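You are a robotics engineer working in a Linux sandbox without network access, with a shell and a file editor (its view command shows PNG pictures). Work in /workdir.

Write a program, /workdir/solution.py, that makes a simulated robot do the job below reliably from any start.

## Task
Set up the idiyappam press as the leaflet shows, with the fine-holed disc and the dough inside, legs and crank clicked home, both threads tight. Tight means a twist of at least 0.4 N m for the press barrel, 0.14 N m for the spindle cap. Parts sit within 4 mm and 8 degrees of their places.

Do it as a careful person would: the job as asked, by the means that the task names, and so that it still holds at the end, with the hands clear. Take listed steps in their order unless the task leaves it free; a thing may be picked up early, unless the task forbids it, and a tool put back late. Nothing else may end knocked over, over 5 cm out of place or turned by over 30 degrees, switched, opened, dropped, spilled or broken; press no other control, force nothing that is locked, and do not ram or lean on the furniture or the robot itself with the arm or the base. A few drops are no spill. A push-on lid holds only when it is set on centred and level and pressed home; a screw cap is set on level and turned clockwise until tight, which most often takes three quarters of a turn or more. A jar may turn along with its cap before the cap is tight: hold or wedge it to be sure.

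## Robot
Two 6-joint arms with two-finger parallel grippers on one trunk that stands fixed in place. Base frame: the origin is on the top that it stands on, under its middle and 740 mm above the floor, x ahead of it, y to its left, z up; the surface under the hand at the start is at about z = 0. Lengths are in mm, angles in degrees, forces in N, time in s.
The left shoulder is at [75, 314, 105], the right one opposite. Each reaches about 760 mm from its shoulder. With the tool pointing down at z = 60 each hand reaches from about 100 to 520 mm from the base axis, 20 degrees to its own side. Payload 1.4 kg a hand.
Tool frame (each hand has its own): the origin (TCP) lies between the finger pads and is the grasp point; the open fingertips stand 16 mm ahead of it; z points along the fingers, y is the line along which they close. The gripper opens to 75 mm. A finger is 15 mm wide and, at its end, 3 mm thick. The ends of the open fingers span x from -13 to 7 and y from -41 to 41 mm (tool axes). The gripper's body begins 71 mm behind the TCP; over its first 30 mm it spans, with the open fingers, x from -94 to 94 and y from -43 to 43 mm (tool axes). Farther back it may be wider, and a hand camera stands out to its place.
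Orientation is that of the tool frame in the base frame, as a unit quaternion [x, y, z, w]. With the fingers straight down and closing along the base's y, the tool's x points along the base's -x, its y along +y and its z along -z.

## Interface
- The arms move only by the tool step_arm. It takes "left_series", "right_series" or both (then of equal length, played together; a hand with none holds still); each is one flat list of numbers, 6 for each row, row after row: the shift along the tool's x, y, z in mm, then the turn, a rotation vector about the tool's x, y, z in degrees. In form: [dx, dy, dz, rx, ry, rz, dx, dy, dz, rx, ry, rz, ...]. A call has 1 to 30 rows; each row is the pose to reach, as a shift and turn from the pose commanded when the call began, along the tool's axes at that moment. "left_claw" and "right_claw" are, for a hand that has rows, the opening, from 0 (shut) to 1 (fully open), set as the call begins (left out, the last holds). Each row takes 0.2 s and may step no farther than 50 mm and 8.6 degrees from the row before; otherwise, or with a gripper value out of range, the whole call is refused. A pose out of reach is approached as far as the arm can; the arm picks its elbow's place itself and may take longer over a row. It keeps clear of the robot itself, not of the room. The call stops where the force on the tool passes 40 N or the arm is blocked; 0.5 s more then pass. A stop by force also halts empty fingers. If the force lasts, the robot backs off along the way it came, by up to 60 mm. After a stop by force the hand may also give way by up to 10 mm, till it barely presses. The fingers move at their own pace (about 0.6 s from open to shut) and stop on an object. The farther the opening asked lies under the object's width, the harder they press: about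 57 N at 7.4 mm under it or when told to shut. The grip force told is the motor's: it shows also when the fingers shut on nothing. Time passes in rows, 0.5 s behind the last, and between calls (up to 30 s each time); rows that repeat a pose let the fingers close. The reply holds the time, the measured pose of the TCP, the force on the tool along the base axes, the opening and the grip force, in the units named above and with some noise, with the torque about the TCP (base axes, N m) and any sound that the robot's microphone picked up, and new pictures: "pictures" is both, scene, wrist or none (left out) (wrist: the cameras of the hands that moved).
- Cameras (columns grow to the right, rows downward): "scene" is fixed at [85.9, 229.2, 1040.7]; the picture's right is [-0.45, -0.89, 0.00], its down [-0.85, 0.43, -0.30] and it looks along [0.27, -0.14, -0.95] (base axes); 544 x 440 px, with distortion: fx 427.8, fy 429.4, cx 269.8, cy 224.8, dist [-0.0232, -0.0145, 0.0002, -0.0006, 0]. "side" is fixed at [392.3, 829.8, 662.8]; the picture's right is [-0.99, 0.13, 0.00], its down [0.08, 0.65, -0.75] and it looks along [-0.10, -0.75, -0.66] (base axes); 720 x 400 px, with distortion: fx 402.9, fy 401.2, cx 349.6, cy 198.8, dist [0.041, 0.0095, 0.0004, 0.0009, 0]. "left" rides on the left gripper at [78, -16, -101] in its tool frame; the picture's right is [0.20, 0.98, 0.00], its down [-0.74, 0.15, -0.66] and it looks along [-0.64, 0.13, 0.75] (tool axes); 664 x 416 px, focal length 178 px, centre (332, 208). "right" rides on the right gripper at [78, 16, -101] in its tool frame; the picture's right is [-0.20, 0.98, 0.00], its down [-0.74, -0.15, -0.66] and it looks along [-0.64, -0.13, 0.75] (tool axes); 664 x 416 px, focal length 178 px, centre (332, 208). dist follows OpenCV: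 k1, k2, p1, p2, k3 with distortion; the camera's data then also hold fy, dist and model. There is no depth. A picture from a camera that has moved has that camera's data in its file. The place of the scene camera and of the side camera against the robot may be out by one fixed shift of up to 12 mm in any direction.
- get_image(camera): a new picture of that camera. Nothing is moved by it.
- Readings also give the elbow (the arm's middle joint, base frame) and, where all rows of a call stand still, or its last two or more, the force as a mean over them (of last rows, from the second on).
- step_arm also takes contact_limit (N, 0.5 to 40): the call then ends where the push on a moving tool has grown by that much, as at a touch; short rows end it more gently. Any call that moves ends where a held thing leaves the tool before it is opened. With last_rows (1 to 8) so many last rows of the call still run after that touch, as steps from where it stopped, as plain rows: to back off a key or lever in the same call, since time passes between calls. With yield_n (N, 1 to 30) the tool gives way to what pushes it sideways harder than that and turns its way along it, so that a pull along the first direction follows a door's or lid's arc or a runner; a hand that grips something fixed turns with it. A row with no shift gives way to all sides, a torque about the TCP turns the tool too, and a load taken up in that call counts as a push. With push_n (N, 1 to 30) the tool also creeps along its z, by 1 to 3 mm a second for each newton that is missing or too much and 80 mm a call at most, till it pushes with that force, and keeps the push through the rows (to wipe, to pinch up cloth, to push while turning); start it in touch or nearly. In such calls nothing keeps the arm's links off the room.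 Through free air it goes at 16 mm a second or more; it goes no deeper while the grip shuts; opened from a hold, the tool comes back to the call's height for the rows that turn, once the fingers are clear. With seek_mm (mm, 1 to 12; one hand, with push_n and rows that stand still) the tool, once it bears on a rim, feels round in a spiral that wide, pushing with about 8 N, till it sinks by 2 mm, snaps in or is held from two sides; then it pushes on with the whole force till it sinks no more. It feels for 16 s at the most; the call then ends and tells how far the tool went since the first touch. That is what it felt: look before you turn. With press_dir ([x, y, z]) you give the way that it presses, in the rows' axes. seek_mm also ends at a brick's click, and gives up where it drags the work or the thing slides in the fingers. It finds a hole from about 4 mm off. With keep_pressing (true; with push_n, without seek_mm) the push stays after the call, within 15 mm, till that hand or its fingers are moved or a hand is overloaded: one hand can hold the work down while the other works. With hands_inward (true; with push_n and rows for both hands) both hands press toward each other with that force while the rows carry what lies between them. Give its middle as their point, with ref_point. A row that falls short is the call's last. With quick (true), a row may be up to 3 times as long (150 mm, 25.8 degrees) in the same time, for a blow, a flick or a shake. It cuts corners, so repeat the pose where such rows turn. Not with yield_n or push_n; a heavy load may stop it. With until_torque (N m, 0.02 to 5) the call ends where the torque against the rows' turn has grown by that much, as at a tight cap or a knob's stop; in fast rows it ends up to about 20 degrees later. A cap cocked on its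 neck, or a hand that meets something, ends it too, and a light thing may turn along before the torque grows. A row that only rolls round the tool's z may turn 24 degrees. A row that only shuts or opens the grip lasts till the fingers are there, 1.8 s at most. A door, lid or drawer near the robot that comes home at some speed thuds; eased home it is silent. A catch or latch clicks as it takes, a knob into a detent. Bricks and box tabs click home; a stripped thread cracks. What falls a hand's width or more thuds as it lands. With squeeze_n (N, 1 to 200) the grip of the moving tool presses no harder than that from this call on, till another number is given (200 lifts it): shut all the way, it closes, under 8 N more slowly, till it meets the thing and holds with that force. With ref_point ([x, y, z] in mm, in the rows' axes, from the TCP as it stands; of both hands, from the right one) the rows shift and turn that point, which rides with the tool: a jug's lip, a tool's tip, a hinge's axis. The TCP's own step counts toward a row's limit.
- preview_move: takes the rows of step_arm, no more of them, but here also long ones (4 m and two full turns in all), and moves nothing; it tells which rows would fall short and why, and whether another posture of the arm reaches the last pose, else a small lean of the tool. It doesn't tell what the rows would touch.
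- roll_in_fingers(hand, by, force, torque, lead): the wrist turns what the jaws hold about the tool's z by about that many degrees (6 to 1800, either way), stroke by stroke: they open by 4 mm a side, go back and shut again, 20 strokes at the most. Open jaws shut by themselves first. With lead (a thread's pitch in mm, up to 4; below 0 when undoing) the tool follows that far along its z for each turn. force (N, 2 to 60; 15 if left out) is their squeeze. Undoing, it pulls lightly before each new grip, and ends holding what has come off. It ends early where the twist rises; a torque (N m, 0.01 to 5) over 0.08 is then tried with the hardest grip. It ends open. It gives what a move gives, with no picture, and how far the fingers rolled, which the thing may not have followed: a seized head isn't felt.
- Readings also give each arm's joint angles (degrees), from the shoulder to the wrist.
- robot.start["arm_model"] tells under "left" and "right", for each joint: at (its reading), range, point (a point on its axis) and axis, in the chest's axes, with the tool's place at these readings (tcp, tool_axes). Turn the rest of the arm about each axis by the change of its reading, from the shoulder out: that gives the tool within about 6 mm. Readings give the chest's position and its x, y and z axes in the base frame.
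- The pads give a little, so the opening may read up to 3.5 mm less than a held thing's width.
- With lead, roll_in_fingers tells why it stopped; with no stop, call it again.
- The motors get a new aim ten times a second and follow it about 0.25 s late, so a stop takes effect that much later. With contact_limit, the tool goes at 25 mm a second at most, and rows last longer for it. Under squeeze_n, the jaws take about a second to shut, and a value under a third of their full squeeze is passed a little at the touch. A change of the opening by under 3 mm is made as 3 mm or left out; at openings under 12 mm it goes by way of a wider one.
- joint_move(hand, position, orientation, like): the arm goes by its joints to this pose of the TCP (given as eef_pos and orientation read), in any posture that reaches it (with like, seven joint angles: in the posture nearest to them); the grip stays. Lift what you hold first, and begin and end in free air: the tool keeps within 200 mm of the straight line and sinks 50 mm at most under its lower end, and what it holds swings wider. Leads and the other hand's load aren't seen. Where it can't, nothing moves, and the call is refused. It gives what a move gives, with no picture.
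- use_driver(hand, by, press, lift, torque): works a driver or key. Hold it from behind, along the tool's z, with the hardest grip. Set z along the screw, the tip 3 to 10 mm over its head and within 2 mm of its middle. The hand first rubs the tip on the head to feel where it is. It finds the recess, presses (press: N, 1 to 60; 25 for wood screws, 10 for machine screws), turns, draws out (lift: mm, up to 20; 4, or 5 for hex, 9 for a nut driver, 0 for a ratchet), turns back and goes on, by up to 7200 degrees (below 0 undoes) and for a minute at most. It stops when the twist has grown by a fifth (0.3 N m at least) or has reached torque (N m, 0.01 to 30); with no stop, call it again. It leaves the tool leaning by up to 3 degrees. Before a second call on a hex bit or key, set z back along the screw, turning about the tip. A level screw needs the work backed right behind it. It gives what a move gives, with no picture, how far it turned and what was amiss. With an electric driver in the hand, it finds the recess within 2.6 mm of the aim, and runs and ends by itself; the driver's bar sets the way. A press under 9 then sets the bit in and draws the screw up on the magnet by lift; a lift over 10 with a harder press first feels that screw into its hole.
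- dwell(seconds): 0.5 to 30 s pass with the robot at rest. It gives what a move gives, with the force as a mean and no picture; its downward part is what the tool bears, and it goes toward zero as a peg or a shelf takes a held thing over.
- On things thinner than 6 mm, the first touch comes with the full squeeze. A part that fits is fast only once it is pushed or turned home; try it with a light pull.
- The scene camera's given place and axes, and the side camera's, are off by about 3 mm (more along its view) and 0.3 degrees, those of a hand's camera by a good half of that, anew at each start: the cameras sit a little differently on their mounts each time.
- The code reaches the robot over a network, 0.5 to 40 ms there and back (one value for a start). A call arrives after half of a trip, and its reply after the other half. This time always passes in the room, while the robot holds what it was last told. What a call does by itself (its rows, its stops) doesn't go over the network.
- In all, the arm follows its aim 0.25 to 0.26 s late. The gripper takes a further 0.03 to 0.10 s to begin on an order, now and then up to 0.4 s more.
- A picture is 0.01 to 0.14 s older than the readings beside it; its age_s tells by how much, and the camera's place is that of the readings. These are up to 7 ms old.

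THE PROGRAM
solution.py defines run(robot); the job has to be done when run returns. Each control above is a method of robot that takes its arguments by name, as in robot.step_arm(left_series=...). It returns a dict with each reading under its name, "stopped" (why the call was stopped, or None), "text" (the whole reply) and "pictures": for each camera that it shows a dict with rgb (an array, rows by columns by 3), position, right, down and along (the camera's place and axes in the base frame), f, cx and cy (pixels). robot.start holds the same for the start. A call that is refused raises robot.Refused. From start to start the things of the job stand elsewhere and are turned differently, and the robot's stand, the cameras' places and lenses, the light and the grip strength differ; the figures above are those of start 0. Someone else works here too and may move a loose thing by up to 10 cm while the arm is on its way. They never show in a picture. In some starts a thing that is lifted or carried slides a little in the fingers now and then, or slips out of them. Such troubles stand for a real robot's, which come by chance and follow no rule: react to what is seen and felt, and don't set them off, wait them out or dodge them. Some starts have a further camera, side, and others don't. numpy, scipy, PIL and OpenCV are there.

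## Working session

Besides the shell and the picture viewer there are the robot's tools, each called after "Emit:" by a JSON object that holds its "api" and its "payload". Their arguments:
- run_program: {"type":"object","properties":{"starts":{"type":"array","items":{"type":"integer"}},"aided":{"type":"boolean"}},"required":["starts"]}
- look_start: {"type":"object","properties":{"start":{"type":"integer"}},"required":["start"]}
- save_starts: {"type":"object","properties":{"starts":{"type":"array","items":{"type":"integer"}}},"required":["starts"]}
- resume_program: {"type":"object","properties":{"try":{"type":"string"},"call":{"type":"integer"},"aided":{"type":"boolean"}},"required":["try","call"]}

Start 0 reads:
clock: 0.0
left_eef_pos: [233.9, 502.9, 114.2]
left_orientation: [-0.004, 1.0, 0.004, 0.0]
left_contact_force: [0.3, 0.0, 0.2]
left_torque: [0.02, 0.03, -0.02]
left_finger_gap: 74.9
left_grasp_force: 0.0
left_joint angles: [-42.8, 5.3, 0.0, 101.5, 72.8, 90.4, -42.4]
left_elbow: [92.8, 329.9, 367.8]
right_eef_pos: [397.4, -295.7, 119.1]
right_orientation: [0.002, 1.0, 0.003, -0.015]
right_contact_force: [-1.1, 0.2, 0.5]
right_torque: [0.0, -0.03, 0.02]
right_finger_gap: 74.9
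right_grasp_force: 0.2
right_joint angles: [0.5, 26.3, 0.0, 73.8, 81.6, 89.6, 0.6]
right_elbow: [196.9, -298.9, 342.1]
chest position: [0.0, 0.0, 104.8]
chest axes: [[1.0, 0.0, 0.0], [0.0, 1.0, 0.0], [0.0, 0.0, 1.0]]
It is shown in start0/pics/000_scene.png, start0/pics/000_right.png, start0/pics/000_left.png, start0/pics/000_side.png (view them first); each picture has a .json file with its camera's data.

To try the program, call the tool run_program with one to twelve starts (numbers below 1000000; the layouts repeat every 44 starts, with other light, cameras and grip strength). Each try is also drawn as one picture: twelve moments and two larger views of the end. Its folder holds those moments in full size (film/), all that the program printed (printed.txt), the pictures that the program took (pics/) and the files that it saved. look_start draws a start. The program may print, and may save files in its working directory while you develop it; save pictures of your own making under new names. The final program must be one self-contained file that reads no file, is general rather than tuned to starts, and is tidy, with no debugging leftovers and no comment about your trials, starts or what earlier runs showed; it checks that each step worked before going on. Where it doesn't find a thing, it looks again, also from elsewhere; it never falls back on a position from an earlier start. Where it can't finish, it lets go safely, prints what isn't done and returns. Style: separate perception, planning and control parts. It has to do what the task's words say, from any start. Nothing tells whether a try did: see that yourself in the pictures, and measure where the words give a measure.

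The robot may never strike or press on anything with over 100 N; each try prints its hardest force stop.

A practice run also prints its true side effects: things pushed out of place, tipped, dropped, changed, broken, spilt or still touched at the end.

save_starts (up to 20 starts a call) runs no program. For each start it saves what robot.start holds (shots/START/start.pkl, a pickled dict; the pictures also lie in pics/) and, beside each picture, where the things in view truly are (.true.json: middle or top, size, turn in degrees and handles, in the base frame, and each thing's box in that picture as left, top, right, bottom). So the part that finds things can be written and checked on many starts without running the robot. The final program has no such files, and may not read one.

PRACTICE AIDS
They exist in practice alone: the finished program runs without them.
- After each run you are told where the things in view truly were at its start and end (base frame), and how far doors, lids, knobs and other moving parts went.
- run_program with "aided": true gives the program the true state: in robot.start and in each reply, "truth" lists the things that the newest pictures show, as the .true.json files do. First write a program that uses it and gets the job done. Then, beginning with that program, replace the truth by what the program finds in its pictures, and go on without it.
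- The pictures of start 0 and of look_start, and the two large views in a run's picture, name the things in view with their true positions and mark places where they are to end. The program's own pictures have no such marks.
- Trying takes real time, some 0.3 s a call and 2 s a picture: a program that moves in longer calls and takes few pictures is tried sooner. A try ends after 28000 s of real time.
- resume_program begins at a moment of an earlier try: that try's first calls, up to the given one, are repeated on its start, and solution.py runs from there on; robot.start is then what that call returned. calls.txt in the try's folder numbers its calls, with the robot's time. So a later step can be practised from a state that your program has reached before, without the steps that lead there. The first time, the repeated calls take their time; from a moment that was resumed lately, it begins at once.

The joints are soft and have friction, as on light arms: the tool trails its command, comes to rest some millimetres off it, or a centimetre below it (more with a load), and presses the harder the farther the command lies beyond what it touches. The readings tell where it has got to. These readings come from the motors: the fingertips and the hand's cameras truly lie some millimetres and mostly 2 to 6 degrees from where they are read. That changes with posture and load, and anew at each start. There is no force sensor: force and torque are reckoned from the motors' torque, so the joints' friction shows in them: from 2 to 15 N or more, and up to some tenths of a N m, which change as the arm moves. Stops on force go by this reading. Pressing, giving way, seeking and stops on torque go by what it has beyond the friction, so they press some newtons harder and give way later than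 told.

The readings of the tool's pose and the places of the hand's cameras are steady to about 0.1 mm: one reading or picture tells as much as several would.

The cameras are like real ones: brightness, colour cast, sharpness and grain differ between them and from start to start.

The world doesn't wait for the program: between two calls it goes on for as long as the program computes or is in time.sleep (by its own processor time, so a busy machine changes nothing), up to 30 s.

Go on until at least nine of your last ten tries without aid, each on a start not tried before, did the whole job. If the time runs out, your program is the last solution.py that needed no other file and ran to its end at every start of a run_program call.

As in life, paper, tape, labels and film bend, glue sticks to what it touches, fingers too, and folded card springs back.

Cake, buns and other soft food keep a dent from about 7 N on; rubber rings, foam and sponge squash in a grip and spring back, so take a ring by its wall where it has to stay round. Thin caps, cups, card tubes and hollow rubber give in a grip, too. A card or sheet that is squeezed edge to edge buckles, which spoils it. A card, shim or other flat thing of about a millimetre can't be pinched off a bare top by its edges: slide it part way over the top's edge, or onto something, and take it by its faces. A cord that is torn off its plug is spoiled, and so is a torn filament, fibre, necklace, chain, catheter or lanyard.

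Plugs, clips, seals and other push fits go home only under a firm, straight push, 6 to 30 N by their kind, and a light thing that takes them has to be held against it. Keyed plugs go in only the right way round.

```bash
cd /workdir; ls -laR . | head -60; cat start0/pics/*.json; nproc; free -g; python3 -V; pip list 2>/dev/null
```

```text
.:
total 16
drwxr-xr-x  4 agent agent 4096 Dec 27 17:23 .
drwxr-xr-x 22 root  root  4096 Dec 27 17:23 ..
drwxr-xr-x  2 agent agent 4096 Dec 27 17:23 pics
drwxr-xr-x  3 agent agent 4096 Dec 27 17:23 start0

./pics:
total 8
drwxr-xr-x 2 agent agent 4096 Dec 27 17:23 .
drwxr-xr-x 4 agent agent 4096 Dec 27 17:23 ..

./start0:
total 12
drwxr-xr-x 3 agent agent 4096 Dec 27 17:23 .
drwxr-xr-x 4 agent agent 4096 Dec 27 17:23 ..
drwxr-xr-x 2 agent agent 4096 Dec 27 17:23 pics

./start0/pics:
total 1364
drwxr-xr-x 2 agent agent   4096 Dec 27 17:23 .
drwxr-xr-x 3 agent agent   4096 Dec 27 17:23 ..
-rw-r--r-- 1 agent agent    193 Jan  1  1970 000_left.json
-rw-r--r-- 1 agent agent 330116 Jan  1  1970 000_left.png
-rw-r--r-- 1 agent agent    198 Jan  1  1970 000_right.json
-rw-r--r-- 1 agent agent 301468 Jan  1  1970 000_right.png
-rw-r--r-- 1 agent agent    275 Jan  1  1970 000_scene.json
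-rw-r--r-- 1 agent agent 323884 Jan  1  1970 000_scene.png
-rw-r--r-- 1 agent agent    270 Jan  1  1970 000_side.json
-rw-r--r-- 1 agent agent 407729 Jan  1  1970 000_side.png
{"position": [155.4, 486.1, 216.1], "right": [-0.2103, 0.9776, 0.008], "down": [0.7382, 0.1535, 0.6569], "along": [0.6409, 0.144, -0.7539], "f": 177.5, "cx": 332.0, "cy": 208.0, "age_s": 0.053}{"position": [322.5, -279.5, 221.0], "right": [0.2055, 0.9786, -0.0017], "down": [0.7584, -0.1582, 0.6323], "along": [0.6185, -0.1312, -0.7748], "f": 177.5, "cx": 332.0, "cy": 208.0, "age_s": 0.021}{"position": [85.9, 229.2, 1040.7], "right": [-0.4477, -0.8942, 0.0], "down": [-0.8518, 0.4265, -0.3041], "along": [0.272, -0.1362, -0.9526], "f": 427.8, "cx": 269.8, "cy": 224.8, "fy": 429.4, "dist": [-0.0232, -0.0145, 0.0002, -0.0006, 0], "model": "radial", "age_s": 0.086}{"position": [392.3, 829.8, 662.8], "right": [-0.9916, 0.129, 0.0], "down": [0.0848, 0.6517, -0.7537], "along": [-0.0972, -0.7474, -0.6572], "f": 402.9, "cx": 349.6, "cy": 198.8, "fy": 401.2, "dist": [0.041, 0.0095, 0.0004, 0.0009, 0], "model": "radial", "age_s": 0.069}2
               total        used        free      shared  buff/cache   available
Mem:               3           0           3           0           0           3
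Swap:              0           0           0
Python 3.13.15
```

View /workdir/start0/pics/000_scene.png

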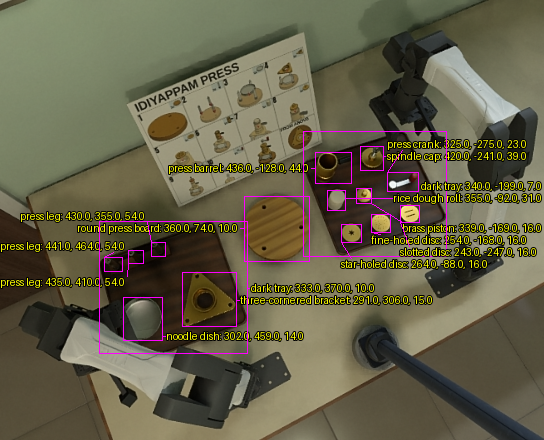

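View /workdir/start0/pics/000_right.png

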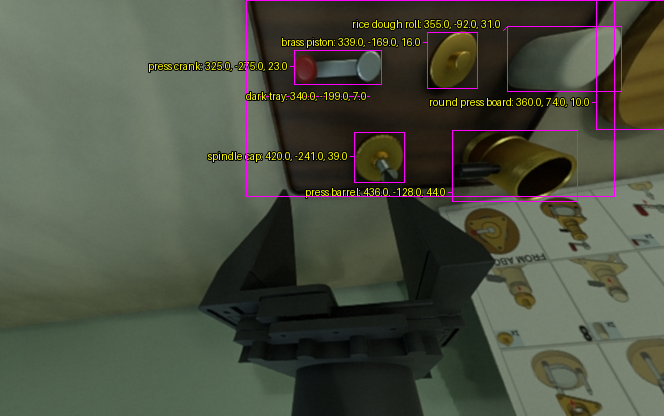

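View /workdir/start0/pics/000_left.png

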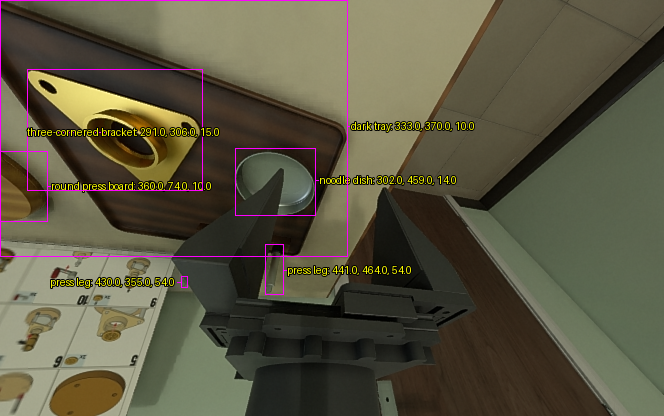

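View /workdir/start0/pics/000_side.png

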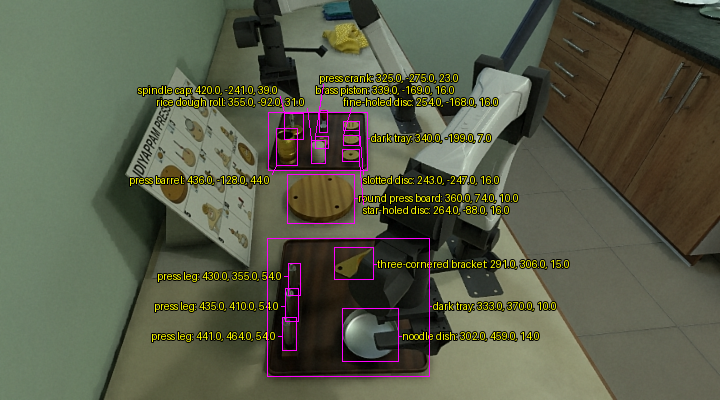

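Emit:
{"api": "save_starts", "payload": {"starts": [0,1,2,3,4,5,6,7,8,9,10,11,12,13,14,15,16,17,18,19]}}

```text
shots/0: start.pkl, pics/000_scene.true.json, pics/000_right.true.json, pics/000_left.true.json, pics/000_side.true.json
shots/1: start.pkl, pics/000_scene.true.json, pics/000_right.true.json, pics/000_left.true.json, pics/000_side.true.json
shots/2: start.pkl, pics/000_scene.true.json, pics/000_right.true.json, pics/000_left.true.json, pics/000_side.true.json
shots/3: start.pkl, pics/000_scene.true.json, pics/000_right.true.json, pics/000_left.true.json, pics/000_side.true.json
shots/4: start.pkl, pics/000_scene.true.json, pics/000_right.true.json, pics/000_left.true.json, pics/000_side.true.json
shots/5: start.pkl, pics/000_scene.true.json, pics/000_right.true.json, pics/000_left.true.json, pics/000_side.true.json
shots/6: start.pkl, pics/000_scene.true.json, pics/000_right.true.json, pics/000_left.true.json, pics/000_side.true.json
shots/7: start.pkl, pics/000_scene.true.json, pics/000_right.true.json, pics/000_left.true.json, pics/000_side.true.json
shots/8: start.pkl, pics/000_scene.true.json, pics/000_right.true.json, pics/000_left.true.json, pics/000_side.true.json
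shots/9: start.pkl, pics/000_scene.true.json, pics/000_right.true.json, pics/000_left.true.json, pics/000_side.true.json
shots/10: start.pkl, pics/000_scene.true.json, pics/000_right.true.json, pics/000_left.true.json, pics/000_side.true.json
shots/11: start.pkl, pics/000_scene.true.json, pics/000_right.true.json, pics/000_left.true.json, pics/000_side.true.json
shots/12: start.pkl, pics/000_scene.true.json, pics/000_right.true.json, pics/000_left.true.json, pics/000_side.true.json
shots/13: start.pkl, pics/000_scene.true.json, pics/000_right.true.json, pics/000_left.true.json, pics/000_side.true.json
shots/14: start.pkl, pics/000_scene.true.json, pics/000_right.true.json, pics/000_left.true.json, pics/000_side.true.json
shots/15: start.pkl, pics/000_scene.true.json, pics/000_right.true.json, pics/000_left.true.json, pics/000_side.true.json
shots/16: start.pkl, pics/000_scene.true.json, pics/000_right.true.json, pics/000_left.true.json, pics/000_side.true.json
shots/17: start.pkl, pics/000_scene.true.json, pics/000_right.true.json, pics/000_left.true.json, pics/000_side.true.json
shots/18: start.pkl, pics/000_scene.true.json, pics/000_right.true.json, pics/000_left.true.json, pics/000_side.true.json
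shots/19: start.pkl, pics/000_scene.true.json, pics/000_right.true.json, pics/000_left.true.json, pics/000_side.true.json
```

Emit:
{"api": "look_start", "payload": {"start": 1}}

```text
clock: 0.0
left_eef_pos: [185.8, 530.2, 116.0]
left_orientation: [0.0, 1.0, 0.004, -0.005]
left_contact_force: [-0.4, -0.5, -0.1]
left_torque: [-0.03, 0.01, 0.02]
left_finger_gap: 74.9
left_grasp_force: 0.1
left_joint angles: [-53.2, 3.1, 0.0, 103.6, 73.3, 90.7, -53.1]
left_elbow: [80.9, 327.1, 368.9]
right_eef_pos: [395.8, -295.1, 120.6]
right_orientation: [0.0, 1.0, 0.004, -0.018]
right_contact_force: [0.5, -0.1, 0.1]
right_torque: [0.0, -0.01, 0.02]
right_finger_gap: 74.9
right_grasp_force: 0.1
right_joint angles: [0.5, 26.2, 0.0, 73.6, 82.2, 89.5, 0.5]
right_elbow: [196.9, -299.3, 342.1]
chest position: [0.0, -0.2, 105.0]
chest axes: [[1.0, 0.0, 0.0], [0.0, 1.0, 0.0], [0.0, 0.0, 1.0]]
pictures: runs/002_start1/pics/000_scene.png, runs/002_start1/pics/000_right.png, runs/002_start1/pics/000_left.png, runs/002_start1/pics/000_side.png
```

```bash
cd /workdir; ls shots/0 shots/0/pics; cat shots/0/pics/000_scene.true.json; echo; python3 -c "
import pickle
d=pickle.load(open('shots/0/start.pkl','rb'))
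for k,v in d.items():
    if k=='pictures':
        for c,p in v.items(): print(c,{a:(b if a!='rgb' else b.shape) for a,b in p.items()})
    else: print(k,v)
"; python3 -c "
import numpy, scipy, cv2, PIL; print(numpy.__version__, scipy.__version__, cv2.__version__, PIL.__version__)"; python3 -c "import matplotlib"; python3 -c "import torch"; python3 -c "import sklearn"; which gcc g++ cc
```

```text
shots/0:
pics
start.pkl

shots/0/pics:
000_left.json
000_left.png
000_left.true.json
000_right.json
000_right.png
000_right.true.json
000_scene.json
000_scene.png
000_scene.true.json
000_side.json
000_side.png
000_side.true.json
{"time_s": 0.0, "things": [{"name": "round press board", "centre": [360.0, 74.0, 10.0], "size": [164.0, 164.0, 20.0], "yaw": -86.0, "tilt": 0, "foot_top_z": [0.0, 20.0], "box": [244, 196, 309, 261]}, {"name": "noodle dish", "centre": [302.0, 459.0, 14.0], "size": [96.0, 96.0, 19.0], "yaw": -96.0, "tilt": 0, "foot_top_z": [4.0, 23.0], "box": [123, 297, 162, 340]}, {"name": "three-cornered bracket", "centre": [291.0, 306.0, 15.0], "size": [131.0, 117.0, 21.0], "yaw": -96.0, "tilt": 0, "foot_top_z": [4.0, 25.0], "box": [182, 272, 236, 326]}, {"name": "fine-holed disc", "centre": [254.0, -168.0, 16.0], "size": [47.0, 47.0, 4.0], "yaw": -98.0, "tilt": 0, "foot_top_z": [14.0, 18.0], "box": [371, 214, 390, 232]}, {"name": "rice dough roll", "centre": [355.0, -92.0, 31.0], "size": [38.0, 38.0, 54.0], "yaw": -98.0, "tilt": 0, "foot_top_z": [4.0, 58.0], "box": [327, 190, 345, 210]}, {"name": "brass piston", "centre": [339.0, -169.0, 16.0], "size": [40.0, 40.0, 24.0], "yaw": -98.0, "tilt": 0, "foot_top_z": [4.0, 28.0], "box": [356, 188, 371, 203]}, {"name": "press leg", "centre": [441.0, 464.0, 54.0], "size": [19.0, 19.0, 94.0], "yaw": -96.0, "tilt": 0, "foot_top_z":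 [7.0, 101.0], "box": [104, 257, 122, 271]}, {"name": "press leg", "centre": [435.0, 410.0, 54.0], "size": [19.0, 19.0, 94.0], "yaw": -96.0, "tilt": 0, "foot_top_z": [7.0, 101.0], "box": [128, 250, 143, 263]}, {"name": "press leg", "centre": [430.0, 355.0, 54.0], "size": [19.0, 19.0, 94.0], "yaw": -96.0, "tilt": 0, "foot_top_z": [7.0, 101.0], "box": [151, 242, 165, 256]}, {"name": "press barrel", "centre": [436.0, -128.0, 44.0], "size": [90.0, 47.0, 80.0], "yaw": -98.0, "tilt": 0, "foot_top_z": [4.0, 84.0], "box": [315, 152, 351, 183]}, {"name": "spindle cap", "centre": [420.0, -241.0, 39.0], "size": [58.0, 58.0, 70.0], "yaw": -98.0, "tilt": 0, "foot_top_z": [4.0, 74.0], "box": [360, 146, 383, 170]}, {"name": "press crank", "centre": [325.0, -275.0, 23.0], "size": [76.0, 22.0, 38.0], "yaw": -98.0, "tilt": 0, "foot_top_z": [4.0, 42.0], "box": [387, 172, 418, 191]}, {"name": "dark tray", "centre": [340.0, -199.0, 7.0], "size": [300.0, 270.0, 14.0], "yaw": -98.0, "tilt": 0, "foot_top_z": [0.0, 14.0], "box": [303, 131, 446, 256]}, {"name": "slotted disc", "centre": [243.0, -247.0, 16.0], "size": [47.0, 47.0, 4.0], "yaw": -98.0, "tilt": 0, "foot_top_z": [14.0, 18.0], "box": [400, 205, 419, 222]}, {"name": "dark tray", "centre": [333.0, 370.0, 10.0], "size": [300.0, 270.0, 20.0], "yaw": -96.0, "tilt": 0, "foot_top_z": [0.0, 20.0], "box": [99, 221, 247, 353]}, {"name": "star-holed disc", "centre": [264.0, -88.0, 16.0], "size": [47.0, 47.0, 4.0], "yaw": -98.0, "tilt": 0, "foot_top_z": [14.0, 18.0], "box": [341, 224, 361, 242]}]}
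stopped None
text clock: 0.0
left_eef_pos: [233.9, 502.9, 114.2]
left_orientation: [-0.004, 1.0, 0.004, 0.0]
left_contact_force: [0.3, 0.0, 0.2]
left_torque: [0.02, 0.03, -0.02]
left_finger_gap: 74.9
left_grasp_force: 0.0
left_joint angles: [-42.8, 5.3, 0.0, 101.5, 72.8, 90.4, -42.4]
left_elbow: [92.8, 329.9, 367.8]
right_eef_pos: [397.4, -295.7, 119.1]
right_orientation: [0.002, 1.0, 0.003, -0.015]
right_contact_force: [-1.1, 0.2, 0.5]
right_torque: [0.0, -0.03, 0.02]
right_finger_gap: 74.9
right_grasp_force: 0.2
right_joint angles: [0.5, 26.3, 0.0, 73.8, 81.6, 89.6, 0.6]
right_elbow: [196.9, -298.9, 342.1]
chest position: [0.0, 0.0, 104.8]
chest axes: [[1.0, 0.0, 0.0], [0.0, 1.0, 0.0], [0.0, 0.0, 1.0]]
clock 0.0
left_eef_pos [233.9, 502.9, 114.2]
left_orientation [-0.004, 1.0, 0.004, 0.0]
left_contact_force [0.3, 0.0, 0.2]
left_torque [0.02, 0.03, -0.02]
left_finger_gap 74.9
left_grasp_force 0.0
left_joint angles [-42.8, 5.3, 0.0, 101.5, 72.8, 90.4, -42.4]
left_elbow [92.8, 329.9, 367.8]
right_eef_pos [397.4, -295.7, 119.1]
right_orientation [0.002, 1.0, 0.003, -0.015]
right_contact_force [-1.1, 0.2, 0.5]
right_torque [0.0, -0.03, 0.02]
right_finger_gap 74.9
right_grasp_force 0.2
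right_joint angles [0.5, 26.3, 0.0, 73.8, 81.6, 89.6, 0.6]
right_elbow [196.9, -298.9, 342.1]
chest position [0.0, 0.0, 104.8]
chest axes [[1.0, 0.0, 0.0], [0.0, 1.0, 0.0], [0.0, 0.0, 1.0]]
scene {'position': array([  85.9,  229.2, 1040.7]), 'right': array([-0.4477, -0.8942,  0.    ]), 'down': array([-0.8518,  0.4265, -0.3041]), 'along': array([ 0.272 , -0.1362, -0.9526]), 'f': 427.8, 'cx': 269.8, 'cy': 224.8, 'fy': 429.4, 'dist': array([-0.0232, -0.0145,  0.0002, -0.0006,  0.    ]), 'model': 'radial', 'age_s': 0.086, 'rgb': (440, 544, 3)}
right {'position': array([ 322.5, -279.5,  221. ]), 'right': array([ 0.2055,  0.9786, -0.0017]), 'down': array([ 0.7584, -0.1582,  0.6323]), 'along': array([ 0.6185, -0.1312, -0.7748]), 'f': 177.5, 'cx': 332.0, 'cy': 208.0, 'age_s': 0.021, 'rgb': (416, 664, 3)}
left {'position': array([155.4, 486.1, 216.1]), 'right': array([-0.2103,  0.9776,  0.008 ]), 'down': array([0.7382, 0.1535, 0.6569]), 'along': array([ 0.6409,  0.144 , -0.7539]), 'f': 177.5, 'cx': 332.0, 'cy': 208.0, 'age_s': 0.053, 'rgb': (416, 664, 3)}
side {'position': array([392.3, 829.8, 662.8]), 'right': array([-0.9916,  0.129 ,  0.    ]), 'down': array([ 0.0848,  0.6517, -0.7537]), 'along': array([-0.0972, -0.7474, -0.6572]), 'f': 402.9, 'cx': 349.6, 'cy': 198.8, 'fy': 401.2, 'dist': array([0.041 , 0.0095, 0.0004, 0.0009, 0.    ]), 'model': 'radial', 'age_s': 0.069, 'rgb': (400, 720, 3)}
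arm_model {'left': {'at': [-42.84, 5.33, 0.0, 101.5, 72.8, 90.36, -42.42], 'range': [[-148.0, 173.0], [-88.0, 118.0], [0.0, 0.0], [2.0, 175.0], [-88.0, 88.0], [2.0, 178.0], [-118.0, 118.0]], 'point': [[60.0, 300.0, -40.9], [74.7, 313.6, 0.0], [74.7, 313.6, 0.0], [92.7, 330.3, 262.9], [277.3, 501.5, 249.4], [306.6, 528.7, 175.6], [277.7, 502.2, 140.1]], 'axis': [[0.0, 0.0, -1.0], [-0.68, 0.7332, 0.0], [0.0, 0.0, 0.0], [-0.68, 0.7332, 0.0], [-0.68, 0.7332, 0.0], [0.7332, 0.68, 0.0065], [-0.0005, -0.009, 1.0]], 'slides': [False, False, False, False, False, False, False], 'tcp': [233.8, 503.1, 9.1], 'tool_axes': [[-1.0, -0.0074, -0.0005], [-0.0074, 0.9999, 0.009], [0.0005, 0.009, -1.0]]}, 'right': {'at': [0.49, 26.25, 0.0, 73.84, 81.62, 89.64, 0.65], 'range': [[-148.0, 173.0], [-88.0, 118.0], [0.0, 0.0], [2.0, 175.0], [-88.0, 88.0], [2.0, 178.0], [-118.0, 118.0]], 'point': [[60.0, -300.0, -40.9], [80.0, -299.8, 0.0], [80.0, -299.8, 0.0], [196.8, -298.8, 236.8], [448.5, -296.7, 252.9], [485.8, -296.4, 177.8], [445.2, -296.5, 143.7]], 'axis': [[0.0, 0.0, 1.0], [-0.0085, 1.0, 0.0], [0.0, 0.0, 0.0], [-0.0085, 1.0, 0.0], [-0.0085, 1.0, 0.0], [-0.9995, -0.0085, 0.0299], [-0.0299, 0.006, -0.9995]], 'slides': [False, False, False, False, False, False, False], 'tcp': [397.3, -295.6, 14.1], 'tool_axes': [[-0.9995, 0.0028, 0.03], [0.003, 1.0, 0.0059], [-0.0299, 0.006, -0.9995]]}}
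2.3.5 1.16.1 4.12.0 12.3.0Traceback (most recent call last):
  File "<string>", line 1, in <module>
    import matplotlib
ModuleNotFoundError: No module named 'matplotlib'
Traceback (most recent call last):
  File "<string>", line 1, in <module>
    import torch
ModuleNotFoundError: No module named 'torch'
Traceback (most recent call last):
  File "<string>", line 1, in <module>
    import sklearn
ModuleNotFoundError: No module named 'sklearn'
which: no gcc in (/usr/local/sbin:/usr/local/bin:/usr/sbin:/usr/bin:/sbin:/bin)
which: no g++ in (/usr/local/sbin:/usr/local/bin:/usr/sbin:/usr/bin:/sbin:/bin)
which: no cc in (/usr/local/sbin:/usr/local/bin:/usr/sbin:/usr/bin:/sbin:/bin)
```

```bash
cd /workdir; mkdir -p tmp tools; cat > tools/crop.py <<'E'
import sys, cv2
def crop(src, x0,y0,x1,y1, s, dst, rot=0, gain=1.0):
    im=cv2.imread(src)[y0:y1,x0:x1]
    im=cv2.resize(im,None,fx=s,fy=s,interpolation=cv2.INTER_CUBIC)
    if rot: im=cv2.rotate(im,cv2.ROTATE_180)
    im=cv2.convertScaleAbs(im,alpha=gain)
    cv2.imwrite(dst,im)
if __name__=='__main__':
    a=sys.argv
    crop(a[1],*map(int,a[2:6]),float(a[6]),a[7],int(a[8]) if len(a)>8 else 0, float(a[9]) if len(a)>9 else 1.0)
E
python3 tools/crop.py shots/0/pics/000_scene.png 90 20 460 370 3.5 tmp/a.png 0 1.4
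python3 - <<'E'
import cv2,numpy as np
ims=[cv2.imread(f'shots/{i}/pics/000_scene.png') for i in range(12)]
print([i.shape for i in ims])
ims=[cv2.resize(i,(544,440)) for i in ims]
cv2.imwrite('tmp/b.png',np.vstack([np.hstack(ims[r*3:r*3+3]) for r in range(4)]))
E
```

```text
[(440, 544, 3), (440, 544, 3), (440, 544, 3), (440, 544, 3), (440, 544, 3), (440, 544, 3), (440, 544, 3), (440, 544, 3), (440, 544, 3), (440, 544, 3), (440, 544, 3), (440, 544, 3)]
```

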